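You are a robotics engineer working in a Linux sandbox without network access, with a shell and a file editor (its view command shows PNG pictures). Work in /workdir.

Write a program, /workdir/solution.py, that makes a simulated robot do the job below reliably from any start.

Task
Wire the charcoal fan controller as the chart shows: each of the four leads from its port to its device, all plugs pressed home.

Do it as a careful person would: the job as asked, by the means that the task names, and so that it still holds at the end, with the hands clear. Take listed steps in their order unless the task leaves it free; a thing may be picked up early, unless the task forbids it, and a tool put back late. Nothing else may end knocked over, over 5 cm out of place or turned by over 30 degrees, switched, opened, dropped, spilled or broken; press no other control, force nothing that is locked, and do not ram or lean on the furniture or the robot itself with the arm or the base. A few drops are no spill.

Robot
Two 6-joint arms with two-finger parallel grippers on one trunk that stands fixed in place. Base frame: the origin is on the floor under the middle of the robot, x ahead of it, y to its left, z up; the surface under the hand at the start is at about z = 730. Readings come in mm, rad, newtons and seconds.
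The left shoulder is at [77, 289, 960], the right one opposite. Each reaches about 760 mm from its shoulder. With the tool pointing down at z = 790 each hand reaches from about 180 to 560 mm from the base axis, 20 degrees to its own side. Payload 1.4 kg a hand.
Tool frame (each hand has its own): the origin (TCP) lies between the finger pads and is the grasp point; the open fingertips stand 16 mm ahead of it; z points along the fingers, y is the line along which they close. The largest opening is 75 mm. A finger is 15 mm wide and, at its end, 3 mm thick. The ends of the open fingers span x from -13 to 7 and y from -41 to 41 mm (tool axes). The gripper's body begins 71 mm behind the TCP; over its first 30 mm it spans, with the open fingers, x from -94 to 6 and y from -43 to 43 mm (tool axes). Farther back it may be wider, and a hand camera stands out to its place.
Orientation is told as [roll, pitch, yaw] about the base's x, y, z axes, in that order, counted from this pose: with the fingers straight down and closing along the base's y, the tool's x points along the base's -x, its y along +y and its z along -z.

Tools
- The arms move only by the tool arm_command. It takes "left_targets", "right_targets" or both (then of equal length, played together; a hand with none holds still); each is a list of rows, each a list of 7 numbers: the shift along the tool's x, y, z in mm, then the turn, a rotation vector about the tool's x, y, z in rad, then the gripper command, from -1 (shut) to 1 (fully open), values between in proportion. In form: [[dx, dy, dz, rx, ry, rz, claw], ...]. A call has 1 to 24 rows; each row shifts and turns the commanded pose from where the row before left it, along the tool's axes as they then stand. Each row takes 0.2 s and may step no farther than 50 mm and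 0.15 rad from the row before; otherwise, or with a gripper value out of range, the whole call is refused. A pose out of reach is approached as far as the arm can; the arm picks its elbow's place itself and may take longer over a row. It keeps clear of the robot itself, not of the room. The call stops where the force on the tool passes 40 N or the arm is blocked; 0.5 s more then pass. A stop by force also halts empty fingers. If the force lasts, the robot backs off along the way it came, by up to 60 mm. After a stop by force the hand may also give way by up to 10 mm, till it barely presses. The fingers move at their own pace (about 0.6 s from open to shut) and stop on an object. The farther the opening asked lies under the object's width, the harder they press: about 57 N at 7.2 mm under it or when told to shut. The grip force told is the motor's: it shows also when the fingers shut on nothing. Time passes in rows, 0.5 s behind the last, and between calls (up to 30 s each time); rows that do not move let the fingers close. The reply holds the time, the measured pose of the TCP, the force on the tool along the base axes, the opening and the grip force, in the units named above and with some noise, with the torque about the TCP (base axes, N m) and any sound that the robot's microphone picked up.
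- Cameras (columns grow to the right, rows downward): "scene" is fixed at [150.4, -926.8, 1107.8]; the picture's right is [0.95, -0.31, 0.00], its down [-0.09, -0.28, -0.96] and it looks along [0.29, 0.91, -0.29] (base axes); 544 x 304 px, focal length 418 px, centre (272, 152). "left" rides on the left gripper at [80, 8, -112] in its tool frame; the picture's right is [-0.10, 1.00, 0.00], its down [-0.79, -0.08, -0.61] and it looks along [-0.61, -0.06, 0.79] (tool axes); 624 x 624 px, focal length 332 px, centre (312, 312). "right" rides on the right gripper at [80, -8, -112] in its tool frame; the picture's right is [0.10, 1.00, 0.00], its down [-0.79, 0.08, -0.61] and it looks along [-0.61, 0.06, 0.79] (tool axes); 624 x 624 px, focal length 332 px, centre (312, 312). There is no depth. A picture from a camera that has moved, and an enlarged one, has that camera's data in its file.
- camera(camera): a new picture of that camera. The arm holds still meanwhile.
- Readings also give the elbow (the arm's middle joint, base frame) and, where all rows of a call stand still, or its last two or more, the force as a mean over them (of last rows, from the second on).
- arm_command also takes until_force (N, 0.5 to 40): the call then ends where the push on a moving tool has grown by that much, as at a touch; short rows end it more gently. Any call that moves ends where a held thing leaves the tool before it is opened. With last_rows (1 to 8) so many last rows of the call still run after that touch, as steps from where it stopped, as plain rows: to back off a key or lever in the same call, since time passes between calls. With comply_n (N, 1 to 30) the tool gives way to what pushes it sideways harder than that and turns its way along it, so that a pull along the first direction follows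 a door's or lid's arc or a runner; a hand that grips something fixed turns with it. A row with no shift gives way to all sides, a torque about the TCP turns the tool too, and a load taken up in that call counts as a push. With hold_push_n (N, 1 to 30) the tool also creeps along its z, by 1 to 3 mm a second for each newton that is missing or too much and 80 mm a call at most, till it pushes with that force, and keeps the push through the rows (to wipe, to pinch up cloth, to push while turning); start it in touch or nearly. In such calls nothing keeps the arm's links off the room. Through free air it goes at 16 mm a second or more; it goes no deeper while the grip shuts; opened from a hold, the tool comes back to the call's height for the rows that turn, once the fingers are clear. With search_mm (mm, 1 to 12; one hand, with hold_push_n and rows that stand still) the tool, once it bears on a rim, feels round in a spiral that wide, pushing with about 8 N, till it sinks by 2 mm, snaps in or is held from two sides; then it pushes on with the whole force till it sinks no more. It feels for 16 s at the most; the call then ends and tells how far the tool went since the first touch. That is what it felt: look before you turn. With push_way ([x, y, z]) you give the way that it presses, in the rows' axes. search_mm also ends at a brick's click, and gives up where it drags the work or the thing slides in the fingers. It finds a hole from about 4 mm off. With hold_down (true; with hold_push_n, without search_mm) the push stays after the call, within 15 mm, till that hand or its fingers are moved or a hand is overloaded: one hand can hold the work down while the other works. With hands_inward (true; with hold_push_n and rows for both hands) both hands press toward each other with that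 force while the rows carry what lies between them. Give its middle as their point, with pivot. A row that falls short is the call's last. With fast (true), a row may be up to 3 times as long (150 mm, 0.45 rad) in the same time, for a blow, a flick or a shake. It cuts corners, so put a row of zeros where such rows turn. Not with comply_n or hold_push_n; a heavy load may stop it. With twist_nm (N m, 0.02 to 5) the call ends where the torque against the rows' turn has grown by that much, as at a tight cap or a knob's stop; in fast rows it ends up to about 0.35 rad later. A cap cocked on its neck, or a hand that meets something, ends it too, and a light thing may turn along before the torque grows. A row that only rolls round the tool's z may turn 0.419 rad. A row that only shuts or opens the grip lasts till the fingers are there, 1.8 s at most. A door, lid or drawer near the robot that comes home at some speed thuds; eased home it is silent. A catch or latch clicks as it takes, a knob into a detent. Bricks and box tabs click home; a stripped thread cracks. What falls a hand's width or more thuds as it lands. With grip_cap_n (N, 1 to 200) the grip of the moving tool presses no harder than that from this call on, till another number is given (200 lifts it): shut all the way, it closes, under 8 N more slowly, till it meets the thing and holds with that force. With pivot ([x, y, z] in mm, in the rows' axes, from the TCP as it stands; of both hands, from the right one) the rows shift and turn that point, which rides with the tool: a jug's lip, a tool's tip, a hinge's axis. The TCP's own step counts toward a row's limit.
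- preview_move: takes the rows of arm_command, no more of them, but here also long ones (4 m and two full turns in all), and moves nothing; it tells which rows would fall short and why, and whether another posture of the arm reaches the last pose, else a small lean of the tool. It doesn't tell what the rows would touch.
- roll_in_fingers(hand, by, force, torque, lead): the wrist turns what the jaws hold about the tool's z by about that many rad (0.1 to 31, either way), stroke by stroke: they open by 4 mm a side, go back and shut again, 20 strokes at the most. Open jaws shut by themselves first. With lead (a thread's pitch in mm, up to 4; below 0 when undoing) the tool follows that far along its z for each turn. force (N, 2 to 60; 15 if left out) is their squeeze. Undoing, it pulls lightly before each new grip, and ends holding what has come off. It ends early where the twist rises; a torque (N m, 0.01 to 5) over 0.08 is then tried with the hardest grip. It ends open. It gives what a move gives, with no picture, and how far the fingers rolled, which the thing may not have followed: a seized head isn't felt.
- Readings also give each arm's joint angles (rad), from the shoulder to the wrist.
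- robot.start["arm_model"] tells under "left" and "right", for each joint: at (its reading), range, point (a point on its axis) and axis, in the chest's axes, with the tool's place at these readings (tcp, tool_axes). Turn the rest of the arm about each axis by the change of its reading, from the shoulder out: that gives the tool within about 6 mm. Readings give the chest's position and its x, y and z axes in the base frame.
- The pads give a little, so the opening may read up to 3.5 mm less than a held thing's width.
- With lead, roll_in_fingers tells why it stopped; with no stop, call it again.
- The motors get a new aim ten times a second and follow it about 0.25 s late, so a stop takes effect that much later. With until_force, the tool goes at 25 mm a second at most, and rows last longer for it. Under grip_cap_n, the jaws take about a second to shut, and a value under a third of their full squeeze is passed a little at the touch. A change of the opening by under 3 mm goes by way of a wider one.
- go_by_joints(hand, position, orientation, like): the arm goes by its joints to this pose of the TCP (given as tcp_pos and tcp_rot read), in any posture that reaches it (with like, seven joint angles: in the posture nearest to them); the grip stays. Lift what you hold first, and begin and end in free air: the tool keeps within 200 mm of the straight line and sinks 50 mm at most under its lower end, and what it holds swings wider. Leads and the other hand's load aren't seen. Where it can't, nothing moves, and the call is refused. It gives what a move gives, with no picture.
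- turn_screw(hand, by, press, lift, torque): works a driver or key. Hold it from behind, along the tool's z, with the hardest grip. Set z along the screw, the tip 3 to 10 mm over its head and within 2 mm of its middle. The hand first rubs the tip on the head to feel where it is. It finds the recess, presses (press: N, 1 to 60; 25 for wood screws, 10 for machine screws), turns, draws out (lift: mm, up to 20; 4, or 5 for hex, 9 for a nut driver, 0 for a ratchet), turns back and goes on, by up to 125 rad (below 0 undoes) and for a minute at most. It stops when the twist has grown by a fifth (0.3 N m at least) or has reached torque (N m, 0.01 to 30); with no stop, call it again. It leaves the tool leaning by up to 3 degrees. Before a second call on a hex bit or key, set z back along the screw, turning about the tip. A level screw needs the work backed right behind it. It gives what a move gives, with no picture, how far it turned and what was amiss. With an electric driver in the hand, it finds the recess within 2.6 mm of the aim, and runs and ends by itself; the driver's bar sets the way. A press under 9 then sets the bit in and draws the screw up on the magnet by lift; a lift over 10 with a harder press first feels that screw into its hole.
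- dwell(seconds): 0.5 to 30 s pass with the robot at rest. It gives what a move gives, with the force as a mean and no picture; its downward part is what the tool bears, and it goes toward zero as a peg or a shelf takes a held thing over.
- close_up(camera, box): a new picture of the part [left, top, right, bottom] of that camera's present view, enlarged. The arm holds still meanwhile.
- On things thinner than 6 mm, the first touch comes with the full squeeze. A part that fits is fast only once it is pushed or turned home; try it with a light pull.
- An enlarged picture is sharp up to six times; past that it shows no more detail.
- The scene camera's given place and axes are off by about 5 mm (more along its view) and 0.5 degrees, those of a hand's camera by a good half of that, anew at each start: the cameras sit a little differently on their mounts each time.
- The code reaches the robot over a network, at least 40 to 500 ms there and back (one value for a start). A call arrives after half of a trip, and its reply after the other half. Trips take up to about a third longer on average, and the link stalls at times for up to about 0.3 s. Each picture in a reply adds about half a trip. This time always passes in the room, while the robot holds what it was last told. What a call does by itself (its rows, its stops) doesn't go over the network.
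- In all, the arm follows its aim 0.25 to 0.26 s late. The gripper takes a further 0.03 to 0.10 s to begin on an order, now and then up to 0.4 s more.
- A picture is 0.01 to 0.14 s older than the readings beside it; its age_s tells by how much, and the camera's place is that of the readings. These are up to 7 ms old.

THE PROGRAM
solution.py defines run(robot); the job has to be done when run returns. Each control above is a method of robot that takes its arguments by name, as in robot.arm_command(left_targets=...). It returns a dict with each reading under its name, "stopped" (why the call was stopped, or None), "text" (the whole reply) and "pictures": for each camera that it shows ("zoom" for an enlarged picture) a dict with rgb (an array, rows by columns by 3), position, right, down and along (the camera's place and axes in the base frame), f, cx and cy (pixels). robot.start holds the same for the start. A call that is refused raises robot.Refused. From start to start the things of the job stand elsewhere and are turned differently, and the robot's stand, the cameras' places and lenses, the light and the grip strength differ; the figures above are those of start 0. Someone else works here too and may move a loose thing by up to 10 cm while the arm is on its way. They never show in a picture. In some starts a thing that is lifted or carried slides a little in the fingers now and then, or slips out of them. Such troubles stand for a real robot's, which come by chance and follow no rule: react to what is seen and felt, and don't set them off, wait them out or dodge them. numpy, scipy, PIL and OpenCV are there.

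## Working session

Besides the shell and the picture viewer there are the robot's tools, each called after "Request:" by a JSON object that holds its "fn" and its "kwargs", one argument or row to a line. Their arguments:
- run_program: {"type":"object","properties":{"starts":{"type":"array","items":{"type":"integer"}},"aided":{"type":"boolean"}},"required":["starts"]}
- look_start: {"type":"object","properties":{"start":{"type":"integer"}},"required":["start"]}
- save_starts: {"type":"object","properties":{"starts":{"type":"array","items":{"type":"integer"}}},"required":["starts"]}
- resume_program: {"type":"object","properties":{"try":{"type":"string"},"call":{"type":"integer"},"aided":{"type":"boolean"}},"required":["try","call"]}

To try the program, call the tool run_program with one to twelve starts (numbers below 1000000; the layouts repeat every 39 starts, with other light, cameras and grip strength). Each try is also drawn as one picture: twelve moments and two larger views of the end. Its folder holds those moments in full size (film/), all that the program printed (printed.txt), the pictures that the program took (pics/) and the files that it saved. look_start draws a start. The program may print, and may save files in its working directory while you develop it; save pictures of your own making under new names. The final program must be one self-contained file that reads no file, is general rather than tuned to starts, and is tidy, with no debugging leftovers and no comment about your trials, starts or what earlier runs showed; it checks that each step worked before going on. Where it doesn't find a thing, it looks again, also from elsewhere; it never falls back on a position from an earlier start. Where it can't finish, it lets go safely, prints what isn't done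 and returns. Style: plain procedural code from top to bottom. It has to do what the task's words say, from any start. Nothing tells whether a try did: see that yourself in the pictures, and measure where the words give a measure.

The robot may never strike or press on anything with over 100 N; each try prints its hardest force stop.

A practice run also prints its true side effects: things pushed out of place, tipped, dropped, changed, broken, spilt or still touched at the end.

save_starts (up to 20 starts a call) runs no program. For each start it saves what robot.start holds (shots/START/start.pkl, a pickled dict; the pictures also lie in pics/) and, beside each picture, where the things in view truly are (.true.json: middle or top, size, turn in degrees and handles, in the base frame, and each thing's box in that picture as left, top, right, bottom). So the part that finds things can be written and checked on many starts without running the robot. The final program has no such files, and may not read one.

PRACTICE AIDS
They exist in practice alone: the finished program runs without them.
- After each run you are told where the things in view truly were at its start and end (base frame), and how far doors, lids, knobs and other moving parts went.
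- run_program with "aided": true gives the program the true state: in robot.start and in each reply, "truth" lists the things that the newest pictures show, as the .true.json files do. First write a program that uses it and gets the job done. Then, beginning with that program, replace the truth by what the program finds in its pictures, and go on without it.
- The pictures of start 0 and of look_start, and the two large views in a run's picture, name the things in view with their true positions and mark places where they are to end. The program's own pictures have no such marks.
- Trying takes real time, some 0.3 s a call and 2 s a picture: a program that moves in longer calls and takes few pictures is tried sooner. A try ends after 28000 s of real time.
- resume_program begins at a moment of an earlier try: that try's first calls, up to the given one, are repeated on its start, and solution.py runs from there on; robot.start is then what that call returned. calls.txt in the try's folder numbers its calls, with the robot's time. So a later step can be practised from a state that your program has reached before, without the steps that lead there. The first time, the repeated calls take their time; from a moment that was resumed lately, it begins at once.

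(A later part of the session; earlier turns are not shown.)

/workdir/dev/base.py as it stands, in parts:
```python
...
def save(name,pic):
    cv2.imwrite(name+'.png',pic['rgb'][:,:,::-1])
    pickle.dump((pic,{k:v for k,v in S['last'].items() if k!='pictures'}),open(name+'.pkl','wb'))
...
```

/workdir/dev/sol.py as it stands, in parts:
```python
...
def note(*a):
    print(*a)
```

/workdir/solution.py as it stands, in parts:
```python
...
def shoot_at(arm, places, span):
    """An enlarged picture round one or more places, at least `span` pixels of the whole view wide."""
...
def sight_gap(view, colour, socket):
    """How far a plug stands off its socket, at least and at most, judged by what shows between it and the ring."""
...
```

```bash
cd /workdir; sed -n 1280,1600p solution.py
```

```text
def measure_held(arm, held, poses, lean):
    """Look at the held plug from these poses in turn until it is clear how it stands. Returns whether it is."""
    sightings = []
    for pose in poses:
        move(arm, pose, step=20)
        view = shoot_at(arm, apply(where(arm), middle_of(leaning(held.colour, lean))), 140)
        seen = sight_held(view, leaning(held.colour, lean), 24) or sight_held(view, leaning(held.colour, -50), 54)
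        if seen and (seen.score > 0.8 or any(np.linalg.norm(tip_of(seen) - tip_of(other)) < 5 for other in sightings)):
            held.rear, held.axis = seen.rear, seen.axis
            return True
        sightings += [seen] if seen else []
    return False


def swivel(arm, bench, held, lean, socket):
    """Swing the held plug round between the fingers until it is seen to stand so that it can reach the socket."""
    for extra in (0, 3, 6):
        if measure_held(arm, held, push_round(arm, bench, held, lean + extra), lean + extra):
            if lean_of(held) > 8 and socket_yaws(arm, bench, held, socket):
                return
            if lean_of(held) > lean + 6:
                break
    raise Trouble("the plug did not swing round as it should")


def socket_yaws(arm, bench, held, socket):
    """The hand's headings from which the held plug can be pressed into this socket, the best first."""
    yaws = []
    for yaw in bearing(bench.ahead) - arm.side * np.array([0, 25, -25, 45, 60, 75, 90, -50, 105]):
        home = upright_pose(held, socket - UP * 12, yaw)
        if (hand_fits(arm, bench, home, 20, 3) and reachable(arm, shifted(home, UP * 50))
                and clear_of_robot(arm, aim_for(arm, home, -UP * 21, tip_of(held)))):
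            yaws.append(yaw)
    return yaws


def plan_grip(arm, bench, key):
    """The lean that the plug needs to reach this socket, and the tilts at which it may be taken for that."""
    for lean in (22, 28, 34, 40):
        if socket_yaws(arm, bench, leaning(key[0], lean - 7), bench.sockets[key]):
            break
    tilts = [tilt for tilt in (15, 22, 29, 35)
             if swivel_path(arm, bench, leaning(key[0], tilt - 92, grip_point(tilt, PLUG_RADIUS)), lean)]
    if not tilts:
        raise Trouble("no side of the controller is in reach")
    return lean, tilts


def look_at_pin(arm, held, socket):
    """Measure the held plug anew if it shows well. Returns the view and the socket, or None if that does not show."""
    if arm.opening < 9:
        raise Trouble("the plug has slipped from the fingers")
    view = shoot_at(arm, [socket, apply(where(arm), held.rear - held.axis * BOOT_LENGTH)], 170)
    seen = sight_held(view, held, 15, 2.0)
    if seen and (seen.score > 0.8 or seen.score > 0.62 and np.linalg.norm(tip_of(seen) - tip_of(held)) < 5):
        sight = unit(tip_of(seen) - arm.mount[:3, 3])      # one picture tells the tip's distance only roughly
        tip = tip_of(seen) + sight * (sight @ (tip_of(held) - tip_of(seen))) / 2
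        held.axis = unit(held.axis + seen.axis)
        held.rear = held.rear + tip - tip_of(held)
    return view, sight_socket(view, socket)


def place_of_hole(arm, held, socket):
    """Where the pin, which rests beside or in the hole, would have to be, and how far it is from there in tool axes."""
    view, seen = look_at_pin(arm, held, socket)
    tip = apply(view.tool, tip_of(held))
    goal = at_height(view, project(view, socket if seen is None else seen), tip[2])
    ahead, aside = (tip - goal) @ np.cross(view.tool[:3, 1], UP), (tip - goal) @ view.tool[:3, 1]
    return goal if np.linalg.norm(goal - socket) < 8 else socket, ahead, aside


def press(arm, held, pose, force):
    """Push down along the plug that stands at this pose, or pull if the force is negative. Returns its tip's height."""
    tip = tip_of(held)
    sunk = apply(pose, tip)[2] - apply(where(arm), tip)[2]
    with suppress(Stopped):
        send(arm, [aim_for(arm, shifted(pose, -UP * sunk), -UP * force, tip)], 8)
    return apply(where(arm), tip)[2]


def stays_in(arm, held, pose):
    """Try a plug with a light pull. Returns whether it stayed where it was."""
    home, arm.heard = press(arm, held, pose, 3), ""
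    if press(arm, held, pose, -4) > home + 6 or "pop" in arm.heard:
        return False
    press(arm, held, pose, 0)
    return True


def pull_out(arm, held, pose):
    home = press(arm, held, pose, 0)
    if not any(press(arm, held, pose, -force) > home + 12 for force in (8, 12, 16, 20, 24, 24)):
        raise Trouble("the plug does not come out again")


def look_at_gap(arm, colour, socket):
    gaps = sight_gap(shoot_at(arm, socket, 104), colour, socket)
    return gaps


def drive_home(arm, held, pose, top=np.inf):
    """Press the plug in, if it sinks below `top`, rocking it if it binds.
    Returns the pose at which it snapped, or None."""
    arm.heard, tip = "", apply(pose, tip_of(held))
    for force, pitch, roll in ((12, 0, 0), (16, 0, 0), (19, 0, 0), (19, 6, 0), (19, -6, 0), (19, 0, 4), (19, 0, -4),
                               (22, 0, 0), (22, 9, 0), (22, -9, 0), (26, 0, 0)):
        rocked = turned(pose, np.radians(pitch * pose[:3, 1] + roll * np.cross(pose[:3, 1], UP)), tip)
        sunk = shifted(rocked, -UP * 6)
        if reachable(arm, rocked) and clear_of_robot(arm, aim_for(arm, sunk, -UP * force, tip_of(held))):
            if press(arm, held, rocked, force) > top - 3 or "snap" in arm.heard:
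                break
    return rocked if "snap" in arm.heard else None


def seat(arm, held, socket, yaw):
    """Set the pin on its socket, correcting by the camera until it goes in, and press it home. Returns whether it did.
    A plug that binds, or that is seen to stand off on a cable, is pulled out again."""
    _, first = look_at_pin(arm, held, socket)
    settle(arm, upright_pose(held, (socket if first is None else first) + UP * 7, yaw), 1.0, tip_of(held), 2)
    _, second = look_at_pin(arm, held, socket)
    if first is None and second is None:
        return False
    socket = first if second is None else second
    goal = socket + UP
    for _ in range(5):
        settle(arm, upright_pose(held, goal + UP * 3.5, yaw), 0.6, tip_of(held))
        step_to(arm, upright_pose(held, goal - UP * 2, yaw), 4)
        pose, top = where(arm), goal[2]
        press(arm, held, pose, 4)
        goal, ahead, aside = place_of_hole(arm, held, socket)
        if -8 < ahead < 2.8 and abs(aside) < 2.8:       # a pin that has entered seems to lie short of the hole
            home = drive_home(arm, held, pose, top if ahead > -2.5 else np.inf)
            if home is not None and stays_in(arm, held, home):
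                least, most = look_at_gap(arm, held.colour, socket)
                if least < FLUSH or most < 2 * CABLE_RADIUS - 0.6:
                    return True
            if home is not None or press(arm, held, pose, 3) < top - PIN_LENGTH[held.colour] / 2:
                pull_out(arm, held, pose)
                return False
            goal, _, _ = place_of_hole(arm, held, socket)
        if goal[2] < top - 3:
            press(arm, held, pose, -8)
    return False


def sweep(arm, bench, held, socket, yaw, attempt):
    """Draw the pin outward over the surface past the socket, to push aside a cable that lies or hangs there."""
    outward = np.sign(on_bench(bench, socket)[1])
    for angle, far in itertools.product(np.roll([135, 90, 180, 45, 0], 1 - attempt), (70, 50, 30)):
        way = level(bearing(bench.ahead) + outward * angle)
        poses = [upright_pose(held, socket + np.cross(UP, way) * outward * 6 + way * along + UP * height, yaw)
                 for along, height in ((-16, 10), (-16, 0), (far / 2, 0), (far, 0), (far, 12))]
        if all(hand_fits(arm, bench, pose, 12, 3) for pose in poses):
            move(arm, poses[0], step=15)
            settle(arm, poses[1], 1.5, tip_of(held), 2)
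            move(arm, *poses[2:], step=10)
            return


def insert(arm, bench, held, key, yaw=None):
    """Seat the held plug in its socket, trying from several sides. A `yaw` tells that it has just been there."""
    socket, tried = bench.sockets[key], []
    for attempt in range(6):
        yaws = socket_yaws(arm, bench, held, socket)
        if not yaws:
            raise Trouble("the socket cannot be reached")
        tried.append(min(yaws[:3], key=tried.count))
        if yaw is None:
            travel(arm, upright_pose(held, socket + UP * 22, tried[-1]), 30)
        else:       # the plug stays low, so that it does not come down on the cable again
            move(arm, shifted(where(arm), UP * max(0, socket[2] + 12 - apply(where(arm), tip_of(held))[2])), step=10)
            if cable_shows(shoot_at(arm, socket, 104), key[0], socket):
                sweep(arm, bench, held, socket, yaw, attempt)
            before, after = (upright_pose(held, socket + UP * 10, heading) for heading in (yaw, tried[-1]))
            move(arm, before, after, after, step=15)
        yaw = tried[-1]
        if seat(arm, held, socket, yaw):
            return
    raise Trouble("the pin did not find the hole")


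def grip_seated(arm, bench, held, key):
    """Close the fingers on the plug that should stand in this socket. Returns the hand's heading.
    If they find nothing there from any side, the plug no longer counts as seated."""
    socket, widths = bench.sockets[key], []
    for yaw in socket_yaws(arm, with_seated(bench, bench.seated - {key}), held, socket)[:3]:
        arm.claw = claw_for(24)
        travel(arm, upright_pose(held, socket + UP * 30, yaw), 30)
        seen = sight_collar(shoot_at(arm, socket, 104), held.colour, socket)
        for height in (22, 0):
            place = (socket if seen is None else seen) + UP * (height - PIN_LENGTH[held.colour])
            settle(arm, upright_pose(held, place, yaw), 1.0, held.rear, 2)
        set_grip(arm, 0, 10)
        if 10 < arm.opening < 15:
            set_grip(arm, 0)
        if 9.5 < arm.opening < 12.5:
            return yaw
        widths.append(arm.opening)
        let_go(arm)
    if widths and max(widths) < 9.5:
        bench.seated.remove(key)
    raise Trouble("the %s plug was not felt in its %s" % key)


def press_again(arm, bench, key):
    """Take hold of the plug in this socket and press it home; seat it anew if it is not then seen to be flush."""
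    colour, socket = key[0], bench.sockets[key]
    held = leaning(colour, plan_grip(arm, with_seated(bench, bench.seated - {key}), key)[0], (-3, 0, 6))
    aside = apply(bench.pose, [110, arm.side * 280, PLUG_RADIUS])
    held.source = SimpleNamespace(colour=colour, rear=aside, axis=bench.ahead)
    yaw = grip_seated(arm, bench, held, key)
    bench.seated.remove(key)
    arm.held, pose = held, where(arm)
    look_at_pin(arm, held, socket)
    press(arm, held, pose, 19)
    if not (stays_in(arm, held, pose) and look_at_gap(arm, colour, socket)[1] < 2 * FLUSH):
        pull_out(arm, held, pose)
        insert(arm, bench, held, key, yaw)
    bench.seated.add(key)
    arm.held = None


# ---------------------------------------------------------------- the job

def succeeds(step, arm, *arguments):
    """Carry out a step, and tell why if it fails."""
    try:
        step(arm, *arguments)
    except (Trouble, arm.robot.Refused) as trouble:
        print("%s hand, %s: %s" % (arm.name, step.__name__, trouble))
        return False
    return True


def withdraw(step, arm):
    """Carry out a step that clears the hand, once more if it fails."""
    return succeeds(step, arm) or succeeds(step, arm)


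def empty_hand(arm):
    if arm.held and arm.opening > 0.3:
        succeeds(put_down, arm, arm.held)
    arm.held = None
    withdraw(let_go, arm)


def plug_in(arm, bench, key, shift_first):
    lean, tilts = plan_grip(arm, bench, key)
    bench.felt.clear()
    arm.held = take_plug(arm, bench, key[0], tilts, shift_first)
    swivel(arm, bench, arm.held, lean, bench.sockets[key])
    insert(arm, bench, arm.held, key)
    bench.seated.add(key)
    arm.held = None


def wire(arm, bench):
    """Connect what is still open of this arm's leads, one after the other, beginning a plug again after trouble."""
    colours = [colour for colour in arm.colours if open_ends(bench, colour)]
    for colour in inner_first(arm, bench, colours) if len(colours) > 1 else colours:
        for end, attempt in itertools.product(("device", "port"), range(3)):
            if (colour, end) not in bench.seated and arm.reply["time"] < TIME_ALLOWED:
                succeeds(plug_in, arm, bench, (colour, end), attempt == 2)
                empty_hand(arm)


def look_over(arm, bench, doubtful):
    """Look at the sockets from one side after another, and strike from `doubtful` those whose plugs are seen flush."""
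    target = apply(bench.pose, [95, arm.side * 40, CONTROLLER_HEIGHT])
    for yaw in (-35, 0, -70, -18):
        if doubtful and look_at(arm, target, 290, bearing(bench.ahead) + arm.side * yaw, (28, 20, 36)):
            doubtful -= {key for key in sorted(doubtful) if look_at_gap(arm, key[0], bench.sockets[key])[1] < FLUSH}


def review(arms, bench):
    """Check by eye that the seated plugs are still home, and by hand those that do not show.
    Returns whether all showed."""
    doubtful = bench.seated - bench.felt
    for arm in arms:
        if doubtful:
            succeeds(look_over, arm, bench, doubtful)
            withdraw(park, arm)
    for arm in arms:
        keys = sorted(key for key in doubtful if key[0] in arm.colours)
        for key in keys:
            succeeds(press_again, arm, bench, key)
            bench.felt.add(key)
            empty_hand(arm)
        if keys:
            withdraw(park, arm)
    return not doubtful


def run(robot):
    arms = [make_arm(robot, name) for name in ("left", "right")]
    try:
        for arm in arms:
            park(arm)
        bench = make_bench(calibrate(arms))
    except (Trouble, robot.Refused) as trouble:
        print("No lead is connected: %s" % trouble)
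        return
    sides = {colour: np.sign(on_bench(bench, bench.sockets[colour, "device"])[1]) for colour in COLOURS}
    for arm in arms:
        arm.colours = [colour for colour in COLOURS if sides[colour] == arm.side]
    arms.sort(key=lambda arm: "blue" in arm.colours)     # the blower's lead comes to lie across the ports
    for _ in range(4):
        for arm in arms:
            if any(open_ends(bench, colour) for colour in arm.colours):
                succeeds(wire, arm, bench)
                withdraw(park, arm)
        if review(arms, bench) and len(bench.seated) == len(bench.sockets):
            break
    for colour, end in sorted(set(bench.sockets) - bench.seated):
        print("Not done: the %s lead is not plugged into its %s." % (colour, end))
    if len(bench.seated) == len(bench.sockets):
        print("All four leads are connected.")
```

```bash
cd /workdir; grep -n -A5 "^def look_at_gap" src/h_plug.py; cat build.sh; grep -n -B2 -A2 "^ *note(" src/*.py | grep -v "note(" | grep -E "return|pass" | head -40
```

```text
166:def look_at_gap(arm, colour, socket):
167-    gaps = sight_gap(shoot_at(arm, socket, 104), colour, socket)
168-    note("  gap", colour, *np.round(gaps, 1))
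169-    return gaps
170-
171-
#!/bin/bash
# build.sh [tail]  -> solution.py ; without a tail the note() lines are dropped
cd /workdir; cat src/*.py > dev/sol.py; echo -e "\n\ndef note(*a):\n    print(*a)" >> dev/sol.py
if [ -n "$1" ]; then cat src/*.py dev/devlog.py dev/$1.py > solution.py; else cat src/*.py | grep -v '^ *note(' > solution.py; fi
python -m py_compile solution.py
src/b_kin.py-174-            return False
src/b_kin.py-175-    return True
src/e_plug.py-185-    return centres[scores.argmax(), 0] if scores.max() > 0.4 else None
src/g_pick.py-76-        return np.median(aside[aside > 0]) if (aside > 0).sum() > 20 else np.inf
src/g_pick.py-94-        return None
src/g_pick.py-98-        return None
src/g_pick.py-173-            return end, heading
src/g_pick.py-174-    return None
src/g_pick.py-190-        return False
src/g_pick.py-197-        return True
src/h_plug.py-129-    return view, sight_socket(view, socket)
src/h_plug.py-139-    return goal if np.linalg.norm(goal - socket) < 8 else socket, ahead, aside
src/h_plug.py-169-    return gaps
src/h_plug.py-184-    return rocked if "snap" in arm.heard else None
src/h_plug.py-195-        return False
src/h_plug.py-273-            return yaw
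src/i_job.py-84-        return
```

View /workdir/start0/pics/000_scene.png

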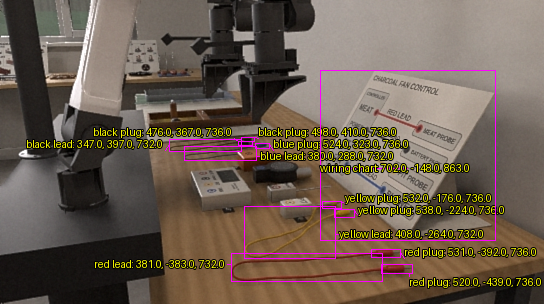

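```bash
cd /workdir; python - <<'E'
p='src/h_plug.py'
s=open(p).read()
old='''    gaps = sight_gap(shoot_at(arm, socket, 104), colour, socket)
    note("  gap", colour, *np.round(gaps, 1))
    return gaps
'''
new='''    return sight_gap(shoot_at(arm, socket, 104), colour, socket)
'''
assert old in s
open(p,'w').write(s.replace(old,new))
E
./build.sh; cp -r src dev/src_031; cp solution.py dev/final_031.py; grep -c "note(" solution.py; tail -5 solution.py
```

```text
0
            break
    for colour, end in sorted(set(bench.sockets) - bench.seated):
        print("Not done: the %s lead is not plugged into its %s." % (colour, end))
    if len(bench.seated) == len(bench.sockets):
        print("All four leads are connected.")
```

Request:
{"fn": "run_program", "kwargs": {
  "starts": [100,103,106,109,112,115,118,121,124,127,130,133]
}}

```text
start 100: the program ran to its end; ended at 560 s after 449 calls; force stops 0; side effects: none; picture: runs/031_start100/film.png
truly, at the start (base frame, mm): red lead middle [395.0, -434.0, 732.0]; red plug middle [543.0, -403.0, 736.0], turned -87.0 degrees; red plug middle [545.0, -451.0, 736.0], turned -87.0 degrees; black lead middle [418.0, 279.0, 732.0]; black plug middle [522.0, 385.0, 736.0], turned -54.0 degrees; black plug middle [550.0, 346.0, 736.0], turned -54.0 degrees; yellow lead middle [389.0, -254.0, 732.0]; yellow plug middle [538.0, -237.0, 736.0], turned -93.0 degrees; yellow plug middle [536.0, -285.0, 736.0], turned -93.0 degrees; blue lead middle [473.0, 175.0, 750.0]; blue plug middle [598.0, 243.0, 736.0], turned -76.0 degrees; blue plug middle [610.0, 196.0, 736.0], turned -76.0 degrees; caddy knob middle [282.0, 665.0, 758.0], turned -90.0 degrees; table caddy middle [392.0, 705.0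, 761.0], turned -90.0 degrees
truly, at the end (base frame, mm): red lead middle [299.0, -95.0, 792.0]; red plug middle [430.0, -100.0, 771.0], turned -74.0 degrees; red plug middle [285.0, 30.0, 777.0], turned -119.0 degrees; black lead middle [305.0, 116.0, 791.0]; black plug middle [285.0, -10.0, 779.0], turned -60.0 degrees; black plug middle [430.0, 140.0, 783.0], turned -106.0 degrees; yellow lead middle [308.0, -169.0, 775.0]; yellow plug middle [430.0, -190.0, 771.0], turned -75.0 degrees; yellow plug middle [285.0, -50.0, 777.0], turned -29.0 degrees; blue lead middle [324.0, 20.0, 793.0]; blue plug middle [285.0, -90.0, 779.0], turned -150.0 degrees; blue plug middle [430.0, 25.0, 779.0], turned -76.0 degrees; table caddy middle [392.0, 705.0, 761.0], turned -90.0 degrees
All four leads are connected.

start 103: the program ran to its end; ended at 727 s after 534 calls; force stops 0; side effects: none; picture: runs/031_start103/film.png
truly, at the start (base frame, mm): red lead middle [419.0, -250.0, 733.0]; red plug middle [568.0, -250.0, 736.0], turned -101.0 degrees; red plug middle [563.0, -298.0, 736.0], turned -97.0 degrees; black lead middle [427.0, 505.0, 732.0]; black plug middle [575.0, 519.0, 736.0], turned -94.0 degrees; black plug middle [571.0, 471.0, 736.0], turned -94.0 degrees; yellow lead middle [492.0, -210.0, 734.0]; yellow plug middle [611.0, -121.0, 736.0], turned -70.0 degrees; yellow plug middle [636.0, -163.0, 736.0], turned -61.0 degrees; blue lead middle [474.0, 373.0, 732.0]; blue plug middle [619.0, 403.0, 736.0], turned -88.0 degrees; blue plug middle [621.0, 355.0, 736.0], turned -88.0 degrees; caddy knob middle [332.0, 765.0, 758.0], turned -90.0 degrees; table caddy middle [442.0, 805.0, 761.0], turned -90.0 degrees
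truly, at the end (base frame, mm): red lead middle [361.0, 9.0, 789.0]; red plug middle [335.0, 130.0, 777.0], turned -43.0 degrees; red plug middle [480.0, 0.0, 771.0], turned -105.0 degrees; black lead middle [351.0, 206.0, 785.0]; black plug middle [335.0, 90.0, 780.0], turned -11.0 degrees; black plug middle [480.0, 240.0, 783.0], turned -106.0 degrees; yellow lead middle [363.0, -33.0, 778.0]; yellow plug middle [480.0, -90.0, 771.0], turned -105.0 degrees; yellow plug middle [335.0, 50.0, 777.0], turned -59.0 degrees; blue lead middle [345.0, 112.0, 793.0]; blue plug middle [335.0, 10.0, 779.0], turned -51.0 degrees; blue plug middle [480.0, 125.0, 779.0], turned -76.0 degrees
All four leads are connected.

start 106: the program ran to its end; ended at 864 s after 613 calls; force stops 0; side effects: none; picture: runs/031_start106/film.png
truly, at the start (base frame, mm): red lead middle [559.0, -241.0, 732.0]; red plug middle [706.0, -275.0, 736.0], turned -113.0 degrees; red plug middle [687.0, -320.0, 736.0], turned -113.0 degrees; black lead middle [345.0, 424.0, 732.0]; black plug middle [496.0, 403.0, 736.0], turned -123.0 degrees; black plug middle [469.0, 362.0, 736.0], turned -123.0 degrees; yellow lead middle [473.0, -200.0, 734.0]; yellow plug middle [603.0, -139.0, 736.0], turned -128.0 degrees; yellow plug middle [573.0, -177.0, 736.0], turned -128.0 degrees; blue lead middle [409.0, 336.0, 732.0]; blue plug middle [555.0, 310.0, 736.0], turned -110.0 degrees; blue plug middle [539.0, 265.0, 736.0], turned -110.0 degrees
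truly, at the end (base frame, mm): red lead middle [383.0, -40.0, 789.0]; red plug middle [480.0, -50.0, 771.0], turned 136.0 degrees; red plug middle [335.0, 80.0, 777.0], turned -74.0 degrees; black lead middle [349.0, 151.0, 796.0]; black plug middle [335.0, 40.0, 779.0], turned -151.0 degrees; black plug middle [480.0, 190.0, 783.0], turned -76.0 degrees; yellow lead middle [390.0, -115.0, 764.0]; yellow plug middle [480.0, -140.0, 772.0], turned -74.0 degrees; blue lead middle [362.0, 79.0, 788.0]; blue plug middle [480.0, 75.0, 779.0], turned -105.0 degrees; caddy knob middle [332.0, 715.0, 758.0], turned -90.0 degrees
All four leads are connected.

start 109: the program ran to its end; ended at 757 s after 541 calls; force stops 0; side effects: none; picture: runs/031_start109/film.png
truly, at the start (base frame, mm): red lead middle [396.0, -416.0, 730.0]; red plug middle [527.0, -343.0, 736.0], turned -70.0 degrees; red plug middle [544.0, -388.0, 736.0], turned -70.0 degrees; black lead middle [512.0, 462.0, 732.0]; black plug middle [660.0, 455.0, 736.0], turned -102.0 degrees; black plug middle [650.0, 408.0, 736.0], turned -102.0 degrees; yellow lead middle [581.0, -216.0, 732.0]; yellow plug middle [731.0, -207.0, 736.0], turned -96.0 degrees; yellow plug middle [726.0, -255.0, 736.0], turned -96.0 degrees; blue lead middle [443.0, 330.0, 732.0]; blue plug middle [590.0, 330.0, 736.0], turned -100.0 degrees; blue plug middle [582.0, 282.0, 736.0], turned -100.0 degrees; caddy knob middle [382.0, 715.0, 758.0], turned -90.0 degrees; table caddy middle [492.0, 755.0, 761.0], turned -90.0 degrees
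truly, at the end (base frame, mm): red lead middle [392.0, -28.0, 800.0]; red plug middle [530.0, -50.0, 771.0], turned -105.0 degrees; red plug middle [385.0, 80.0, 777.0], turned -104.0 degrees; black lead middle [392.0, 93.0, 787.0]; black plug middle [385.0, 40.0, 779.0], turned -106.0 degrees; black plug middle [530.0, 190.0, 783.0], turned 74.0 degrees; yellow lead middle [400.0, -96.0, 779.0]; yellow plug middle [530.0, -140.0, 771.0], turned -104.0 degrees; yellow plug middle [385.0, 0.0, 777.0], turned -164.0 degrees; blue lead middle [393.0, 66.0, 798.0]; blue plug middle [385.0, -40.0, 779.0], turned -76.0 degrees; blue plug middle [530.0, 75.0, 779.0], turned -106.0 degrees
All four leads are connected.

start 112: the program ran to its end; ended at 714 s after 490 calls; force stops 0; side effects: none; picture: runs/031_start112/film.png
truly, at the start (base frame, mm): red lead middle [365.0, -505.0, 731.0]; red plug middle [483.0, -414.0, 736.0], turned -61.0 degrees; red plug middle [507.0, -456.0, 736.0], turned -61.0 degrees; black lead middle [350.0, 338.0, 732.0]; black plug middle [501.0, 357.0, 736.0], turned -109.0 degrees; black plug middle [486.0, 311.0, 736.0], turned -109.0 degrees; yellow lead middle [422.0, -305.0, 732.0]; yellow plug middle [575.0, -323.0, 736.0], turned -122.0 degrees; yellow plug middle [550.0, -363.0, 736.0], turned -122.0 degrees; blue lead middle [410.0, 161.0, 732.0]; blue plug middle [546.0, 192.0, 736.0], turned -73.0 degrees; blue plug middle [561.0, 145.0, 736.0], turned -73.0 degrees; caddy knob middle [282.0, 615.0, 758.0], turned -90.0 degrees; table caddy middle [392.0, 655.0, 761.0], turned -90.0 degrees
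truly, at the end (base frame, mm): red lead middle [300.0, -135.0, 793.0]; red plug middle [430.0, -150.0, 771.0], turned -104.0 degrees; black lead middle [298.0, 54.0, 797.0]; black plug middle [285.0, -60.0, 779.0], turned -150.0 degrees; black plug middle [430.0, 90.0, 783.0], turned -105.0 degrees; yellow lead middle [295.0, -198.0, 774.0]; yellow plug middle [430.0, -240.0, 771.0], turned -105.0 degrees; yellow plug middle [285.0, -100.0, 777.0], turned 132.0 degrees; blue lead middle [288.0, -31.0, 791.0]; blue plug middle [430.0, -25.0, 779.0], turned -76.0 degrees; blue plug middle [285.0, -140.0, 780.0], turned 29.0 degrees; table caddy middle [392.0, 655.0, 761.0], turned -90.0 degrees
All four leads are connected.

start 115: the program ran to its end; ended at 812 s after 636 calls; force stops 0; side effects: none; picture: runs/031_start115/film.png
truly, at the start (base frame, mm): red lead middle [374.0, -319.0, 732.0]; red plug middle [508.0, -388.0, 736.0], turned -126.0 degrees; red plug middle [479.0, -427.0, 736.0], turned -126.0 degrees; black lead middle [484.0, 283.0, 735.0]; black plug middle [618.0, 340.0, 736.0], turned -75.0 degrees; black plug middle [630.0, 292.0, 736.0], turned -75.0 degrees; yellow lead middle [494.0, -238.0, 742.0]; yellow plug middle [642.0, -242.0, 736.0], turned -101.0 degrees; yellow plug middle [633.0, -289.0, 736.0], turned -101.0 degrees; blue lead middle [362.0, 298.0, 732.0]; blue plug middle [507.0, 266.0, 736.0], turned -112.0 degrees; blue plug middle [489.0, 221.0, 736.0], turned -112.0 degrees; wiring chart middle [699.0, 32.0, 863.0], turned -95.0 degrees
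truly, at the end (base frame, mm): red lead middle [299.0, -89.0, 798.0]; red plug middle [430.0, -100.0, 771.0], turned -74.0 degrees; red plug middle [285.0, 30.0, 777.0], turned -59.0 degrees; black lead middle [307.0, 86.0, 801.0]; black plug middle [285.0, -10.0, 779.0], turned -151.0 degrees; black plug middle [430.0, 140.0, 783.0], turned -76.0 degrees; yellow lead middle [307.0, -141.0, 781.0]; yellow plug middle [285.0, -50.0, 778.0], turned 16.0 degrees; yellow plug middle [430.0, -190.0, 771.0], turned -74.0 degrees; blue lead middle [322.0, 14.0, 791.0]; blue plug middle [430.0, 25.0, 780.0], turned -76.0 degrees; blue plug middle [285.0, -90.0, 779.0], turned 179.0 degrees; table caddy middle [392.0, 705.0, 761.0], turned -90.0 degrees
All four leads are connected.

start 118: the program ran to its end; ended at 820 s after 481 calls; force stops 0; side effects: none; picture: runs/031_start118/film.png
truly, at the start (base frame, mm): red lead middle [294.0, -392.0, 734.0]; red plug middle [441.0, -422.0, 736.0], turned 80.0 degrees; red plug middle [420.0, -464.0, 736.0], turned 63.0 degrees; black lead middle [474.0, 201.0, 732.0]; black plug middle [595.0, 282.0, 736.0], turned -66.0 degrees; black plug middle [618.0, 239.0, 736.0], turned -66.0 degrees; yellow lead middle [380.0, -314.0, 732.0]; yellow plug middle [526.0, -274.0, 736.0], turned -83.0 degrees; yellow plug middle [529.0, -322.0, 736.0], turned -84.0 degrees; blue lead middle [402.0, 155.0, 733.0]; blue plug middle [532.0, 224.0, 736.0], turned -70.0 degrees; blue plug middle [548.0, 178.0, 736.0], turned -72.0 degrees; caddy knob middle [282.0, 615.0, 758.0], turned -90.0 degrees; table caddy middle [392.0, 655.0, 761.0], turned -90.0 degrees; wiring chart middle [696.0, -156.0, 863.0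], turned -93.0 degrees
truly, at the end (base frame, mm): red lead middle [320.0, -137.0, 787.0]; red plug middle [430.0, -150.0, 771.0], turned 76.0 degrees; red plug middle [285.0, -20.0, 777.0], turned -44.0 degrees; black lead middle [305.0, 61.0, 786.0]; black plug middle [285.0, -60.0, 779.0], turned -15.0 degrees; black plug middle [431.0, 90.0, 784.0], turned -106.0 degrees; yellow lead middle [303.0, -214.0, 775.0]; yellow plug middle [430.0, -240.0, 771.0], turned -105.0 degrees; yellow plug middle [285.0, -100.0, 777.0], turned -44.0 degrees; blue lead middle [299.0, -31.0, 793.0]; blue plug middle [285.0, -140.0, 779.0], turned -46.0 degrees; blue plug middle [430.0, -25.0, 779.0], turned -76.0 degrees; table caddy middle [392.0, 655.0, 761.0], turned -90.0 degrees
All four leads are connected.

start 121: the program ran to its end; ended at 851 s after 592 calls; force stops 0; side effects: none; picture: runs/031_start121/film.png
truly, at the start (base frame, mm): red lead middle [446.0, -317.0, 733.0]; red plug middle [585.0, -375.0, 736.0], turned -123.0 degrees; red plug middle [559.0, -416.0, 736.0], turned -123.0 degrees; black lead middle [587.0, 229.0, 732.0]; black plug middle [724.0, 284.0, 736.0], turned -78.0 degrees; black plug middle [734.0, 237.0, 736.0], turned -78.0 degrees; yellow lead middle [381.0, -247.0, 733.0]; yellow plug middle [531.0, -262.0, 736.0], turned -105.0 degrees; yellow plug middle [518.0, -308.0, 736.0], turned -106.0 degrees; blue lead middle [377.0, 276.0, 732.0]; blue plug middle [524.0, 265.0, 736.0], turned -104.0 degrees; blue plug middle [513.0, 218.0, 736.0], turned -104.0 degrees
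truly, at the end (base frame, mm): red lead middle [348.0, -88.0, 789.0]; red plug middle [480.0, -100.0, 771.0], turned -74.0 degrees; red plug middle [335.0, 30.0, 777.0], turned -44.0 degrees; black lead middle [350.0, 104.0, 786.0]; black plug middle [335.0, -10.0, 779.0], turned -76.0 degrees; black plug middle [480.0, 140.0, 783.0], turned -16.0 degrees; yellow lead middle [355.0, -160.0, 779.0]; yellow plug middle [480.0, -190.0, 771.0], turned -105.0 degrees; blue lead middle [344.0, 32.0, 799.0]; blue plug middle [480.0, 25.0, 779.0], turned -76.0 degrees; blue plug middle [335.0, -90.0, 779.0], turned -90.0 degrees; table caddy middle [442.0, 705.0, 761.0], turned -90.0 degrees
All four leads are connected.

start 124: the program ran to its end; ended at 771 s after 587 calls; force stops 0; side effects: none; picture: runs/031_start124/film.png
truly, at the start (base frame, mm): red lead middle [585.0, -246.0, 732.0]; red plug middle [729.0, -290.0, 736.0], turned -98.0 degrees; black lead middle [541.0, 407.0, 732.0]; black plug middle [686.0, 375.0, 736.0], turned -112.0 degrees; black plug middle [668.0, 330.0, 736.0], turned -112.0 degrees; yellow lead middle [451.0, -220.0, 733.0]; yellow plug middle [579.0, -137.0, 736.0], turned -82.0 degrees; yellow plug middle [585.0, -185.0, 736.0], turned -82.0 degrees; blue lead middle [330.0, 313.0, 732.0]; blue plug middle [466.0, 371.0, 736.0], turned -76.0 degrees; blue plug middle [477.0, 324.0, 736.0], turned -76.0 degrees; caddy knob middle [332.0, 715.0, 758.0], turned -90.0 degrees; table caddy middle [442.0, 755.0, 761.0], turned -90.0 degrees
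truly, at the end (base frame, mm): red lead middle [350.0, -45.0, 798.0]; red plug middle [480.0, -50.0, 771.0], turned -74.0 degrees; red plug middle [335.0, 80.0, 777.0], turned -59.0 degrees; black lead middle [359.0, 157.0, 794.0]; black plug middle [480.0, 190.0, 783.0], turned -106.0 degrees; black plug middle [335.0, 40.0, 780.0], turned 180.0 degrees; yellow lead middle [352.0, -121.0, 777.0]; yellow plug middle [480.0, -140.0, 771.0], turned -75.0 degrees; yellow plug middle [335.0, 0.0, 777.0], turned -59.0 degrees; blue lead middle [348.0, 73.0, 795.0]; blue plug middle [335.0, -40.0, 779.0], turned -136.0 degrees; blue plug middle [479.0, 75.0, 780.0], turned -107.0 degrees
All four leads are connected.

start 127: the program ran to its end; ended at 831 s after 503 calls; force stops 0; side effects: none; picture: runs/031_start127/film.png
truly, at the start (base frame, mm): red lead middle [448.0, -272.0, 732.0]; red plug middle [591.0, -318.0, 736.0], turned -117.0 degrees; red plug middle [569.0, -361.0, 736.0], turned -117.0 degrees; black lead middle [485.0, 337.0, 732.0]; black plug middle [618.0, 300.0, 736.0], turned -99.0 degrees; yellow lead middle [418.0, -127.0, 733.0]; yellow plug middle [565.0, -135.0, 736.0], turned -108.0 degrees; yellow plug middle [550.0, -181.0, 736.0], turned -108.0 degrees; blue lead middle [312.0, 314.0, 732.0]; blue plug middle [455.0, 277.0, 736.0], turned -95.0 degrees; caddy knob middle [282.0, 715.0, 758.0], turned -90.0 degrees; table caddy middle [392.0, 755.0, 761.0], turned -90.0 degrees
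truly, at the end (base frame, mm): red lead middle [311.0, -34.0, 794.0]; red plug middle [430.0, -50.0, 771.0], turned -75.0 degrees; red plug middle [285.0, 80.0, 777.0], turned -19.0 degrees; black lead middle [304.0, 165.0, 790.0]; black plug middle [285.0, 41.0, 779.0], turned -165.0 degrees; black plug middle [430.0, 190.0, 783.0], turned -105.0 degrees; yellow lead middle [317.0, -118.0, 774.0]; yellow plug middle [285.0, 0.0, 778.0], turned 166.0 degrees; yellow plug middle [430.0, -140.0, 771.0], turned -105.0 degrees; blue lead middle [294.0, 73.0, 802.0]; blue plug middle [285.0, -40.0, 779.0], turned -151.0 degrees; blue plug middle [430.0, 75.0, 779.0], turned -106.0 degrees; table caddy middle [392.0, 755.0, 761.0], turned -90.0 degrees
All four leads are connected.

start 130: the program ran to its end; ended at 839 s after 593 calls; force stops 0; side effects: none; picture: runs/031_start130/film.png
truly, at the start (base frame, mm): red lead middle [387.0, -441.0, 732.0]; red plug middle [527.0, -387.0, 736.0], turned -78.0 degrees; red plug middle [537.0, -434.0, 736.0], turned -78.0 degrees; black lead middle [621.0, 196.0, 751.0]; black plug middle [759.0, 226.0, 736.0], turned -85.0 degrees; yellow lead middle [538.0, -248.0, 732.0]; yellow plug middle [656.0, -151.0, 736.0], turned -79.0 degrees; yellow plug middle [665.0, -198.0, 736.0], turned -79.0 degrees; blue lead middle [491.0, 299.0, 732.0]; blue plug middle [637.0, 280.0, 736.0], turned -107.0 degrees; blue plug middle [623.0, 234.0, 736.0], turned -107.0 degrees; caddy knob middle [382.0, 665.0, 758.0], turned -90.0 degrees; table caddy middle [492.0, 705.0, 761.0], turned -90.0 degrees
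truly, at the end (base frame, mm): red lead middle [392.0, -78.0, 793.0]; red plug middle [530.0, -100.0, 771.0], turned -104.0 degrees; black lead middle [413.0, 58.0, 787.0]; black plug middle [529.0, 140.0, 784.0], turned -106.0 degrees; black plug middle [385.0, -10.0, 779.0], turned -136.0 degrees; yellow lead middle [393.0, -178.0, 776.0]; yellow plug middle [385.0, -50.0, 777.0], turned -105.0 degrees; yellow plug middle [530.0, -190.0, 771.0], turned -74.0 degrees; blue lead middle [388.0, 11.0, 797.0]; blue plug middle [386.0, -90.0, 780.0], turned -51.0 degrees; blue plug middle [530.0, 25.0, 779.0], turned -106.0 degrees; caddy knob middle [382.0, 665.0, 758.0], turned -90.0 degrees; table caddy middle [492.0, 705.0, 761.0], turned -90.0 degrees
All four leads are connected.

start 133: the program ran to its end; ended at 683 s after 467 calls; force stops 0; side effects: none; picture: runs/031_start133/film.png
truly, at the start (base frame, mm): red lead middle [353.0, -449.0, 731.0]; red plug middle [467.0, -352.0, 736.0], turned -58.0 degrees; red plug middle [493.0, -392.0, 736.0], turned -58.0 degrees; black lead middle [454.0, 413.0, 732.0]; black plug middle [605.0, 399.0, 736.0], turned -124.0 degrees; black plug middle [578.0, 359.0, 736.0], turned -124.0 degrees; yellow lead middle [418.0, -276.0, 732.0]; yellow plug middle [568.0, -286.0, 736.0], turned -103.0 degrees; yellow plug middle [557.0, -333.0, 736.0], turned -103.0 degrees; blue lead middle [401.0, 195.0, 732.0]; caddy knob middle [332.0, 665.0, 758.0], turned -90.0 degrees; table caddy middle [442.0, 705.0, 761.0], turned -90.0 degrees
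truly, at the end (base frame, mm): red lead middle [348.0, -93.0, 792.0]; red plug middle [480.0, -100.0, 771.0], turned -104.0 degrees; red plug middle [335.0, 30.0, 777.0], turned -74.0 degrees; black lead middle [342.0, 89.0, 800.0]; black plug middle [335.0, -10.0, 779.0], turned -136.0 degrees; black plug middle [481.0, 140.0, 784.0], turned -107.0 degrees; yellow lead middle [357.0, -166.0, 776.0]; yellow plug middle [480.0, -190.0, 771.0], turned -104.0 degrees; yellow plug middle [335.0, -50.0, 777.0], turned -44.0 degrees; blue lead middle [348.0, 21.0, 795.0]; blue plug middle [335.0, -90.0, 779.0], turned -136.0 degrees; blue plug middle [480.0, 25.0, 779.0], turned -76.0 degrees; table caddy middle [442.0, 705.0, 761.0], turned -90.0 degrees
All four leads are connected.
```

```bash
cd /workdir; cmp solution.py dev/final_031.py && echo same; for s in 100 103 106 109 112 115 118 121 124 127 130 133; do echo "== $s: $(cat runs/031_start$s/printed.txt | tr '\n' '|')"; done; ls runs/031_start106 runs/031_start106/film; for s in 106 112 121 130; do echo == $s; ls runs/031_start$s/pics | tail -12 | tr '\n' ' '; echo; tail -32 runs/031_start$s/calls.txt | cut -c1-130; done
```

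```text
same
== 100: All four leads are connected.|
== 103: All four leads are connected.|
== 106: All four leads are connected.|
== 109: All four leads are connected.|
== 112: All four leads are connected.|
== 115: All four leads are connected.|
== 118: All four leads are connected.|
== 121: All four leads are connected.|
== 124: All four leads are connected.|
== 127: All four leads are connected.|
== 130: All four leads are connected.|
== 133: All four leads are connected.|
runs/031_start106:
calls.txt
film
film.png
pics
printed.txt
solution.py

runs/031_start106/film:
00_0s.png
01_38s.png
02_79s.png
03_103s.png
04_150s.png
05_214s.png
06_296s.png
07_408s.png
08_563s.png
09_659s.png
10_771s.png
11_864s.png
== 106
659_zoom.json 659_zoom.png 660_zoom.json 660_zoom.png 662_zoom.json 662_zoom.png 663_zoom.json 663_zoom.png 664_zoom.json 664_zoom.png 666_zoom.json 666_zoom.png 
582 821.6 s close_up
583 825.3 s arm_command
584 825.5 s close_up
585 827.0 s arm_command
586 827.9 s arm_command
587 828.1 s close_up
588 829.3 s arm_command
589 830.2 s arm_command
590 831.4 s arm_command
591 832.5 s arm_command
592 832.6 s close_up
593 834.8 s arm_command
594 836.1 s arm_command
595 838.2 s arm_command
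596 839.7 s arm_command
597 841.0 s arm_command
598 841.2 s close_up
599 842.5 s arm_command
600 845.0 s arm_command
601 849.1 s arm_command
602 853.1 s arm_command
603 853.3 s close_up
604 853.7 s close_up
605 854.2 s close_up
606 854.7 s close_up
607 855.1 s close_up
608 855.6 s close_up
609 855.9 s close_up
610 856.4 s close_up
611 859.5 s arm_command
612 859.7 s close_up
613 863.8 s arm_command
== 112
533_zoom.json 533_zoom.png 534_zoom.json 534_zoom.png 535_zoom.json 535_zoom.png 536_zoom.json 536_zoom.png 537_zoom.json 537_zoom.png 539_zoom.json 539_zoom.png 
459 671.4 s close_up
460 672.9 s arm_command
461 673.9 s arm_command
462 674.1 s close_up
463 675.5 s arm_command
464 676.6 s arm_command
465 677.6 s arm_command
466 678.5 s arm_command
467 680.3 s arm_command
468 681.5 s arm_command
469 681.7 s close_up
470 683.9 s arm_command
471 685.2 s arm_command
472 687.6 s arm_command
473 689.3 s arm_command
474 690.7 s arm_command
475 691.0 s close_up
476 692.4 s arm_command
477 695.0 s arm_command
478 699.4 s arm_command
479 702.8 s arm_command
480 703.1 s close_up
481 703.6 s close_up
482 704.2 s close_up
483 704.7 s close_up
484 705.3 s close_up
485 705.8 s close_up
486 706.3 s close_up
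487 706.9 s close_up
488 710.2 s arm_command
489 710.4 s close_up
490 714.1 s arm_command
== 121
638_zoom.json 638_zoom.png 639_zoom.json 639_zoom.png 640_zoom.json 640_zoom.png 641_zoom.json 641_zoom.png 642_zoom.json 642_zoom.png 644_zoom.json 644_zoom.png 
561 810.7 s close_up
562 811.9 s arm_command
563 812.8 s arm_command
564 813.0 s close_up
565 814.1 s arm_command
566 815.0 s arm_command
567 816.0 s arm_command
568 816.9 s arm_command
569 818.2 s arm_command
570 819.3 s arm_command
571 819.5 s close_up
572 821.5 s arm_command
573 822.9 s arm_command
574 824.0 s arm_command
575 826.3 s arm_command
576 827.8 s arm_command
577 829.1 s arm_command
578 829.2 s close_up
579 831.1 s arm_command
580 833.6 s arm_command
581 837.3 s arm_command
582 840.8 s arm_command
583 841.0 s close_up
584 841.4 s close_up
585 841.9 s close_up
586 842.3 s close_up
587 842.7 s close_up
588 843.1 s close_up
589 843.6 s close_up
590 846.8 s arm_command
591 847.0 s close_up
592 851.0 s arm_command
== 130
638_zoom.json 638_zoom.png 639_zoom.json 639_zoom.png 640_zoom.json 640_zoom.png 641_zoom.json 641_zoom.png 643_zoom.json 643_zoom.png 645_zoom.json 645_zoom.png 
562 794.4 s arm_command
563 794.6 s close_up
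564 795.9 s arm_command
565 796.8 s arm_command
566 797.7 s arm_command
567 798.7 s arm_command
568 800.2 s arm_command
569 801.2 s arm_command
570 801.4 s close_up
571 803.8 s arm_command
572 805.3 s arm_command
573 807.7 s arm_command
574 809.6 s arm_command
575 810.9 s arm_command
576 811.1 s close_up
577 812.4 s arm_command
578 814.9 s arm_command
579 820.0 s arm_command
580 823.6 s arm_command
581 823.8 s close_up
582 824.2 s close_up
583 824.7 s close_up
584 825.1 s close_up
585 825.8 s close_up
586 826.2 s close_up
587 826.6 s close_up
588 827.0 s close_up
589 830.2 s arm_command
590 830.4 s close_up
591 834.7 s arm_command
592 834.9 s close_up
593 838.9 s arm_command
```

View /workdir/runs/031_start106/film.png

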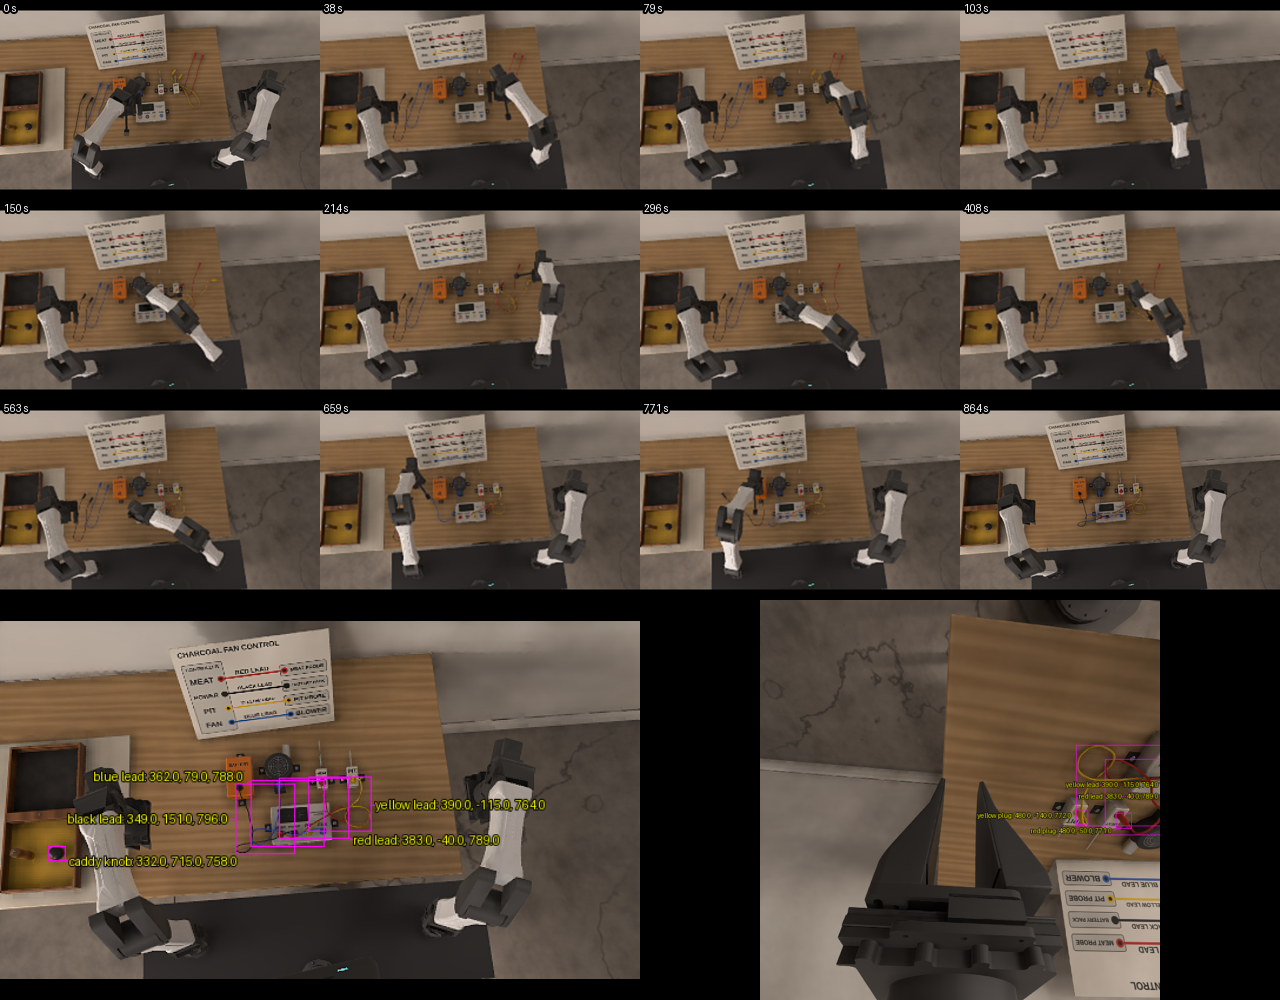

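```bash
cd /workdir; mkdir -p view; python - <<'E'
from PIL import Image, ImageDraw
import glob, os
for tag, starts in (('a',(106,112)),('b',(121,130))):
    S=300
    sheet=Image.new('RGB',(5*S,4*S))
    for r,s in enumerate(starts):
        fs=sorted(glob.glob(f'runs/031_start{s}/pics/*_zoom.png'))[-10:]
        for k,f in enumerate(fs):
            im=Image.open(f).convert('RGB').resize((S,S),Image.LANCZOS)
            ImageDraw.Draw(im).text((3,3),f'{s}:{os.path.basename(f)[:3]}',fill=(255,255,0))
            sheet.paste(im,((k%5)*S,(2*r+k//5)*S))
    sheet.save(f'view/end_{tag}.png')
E
```

```text
(no output)
```

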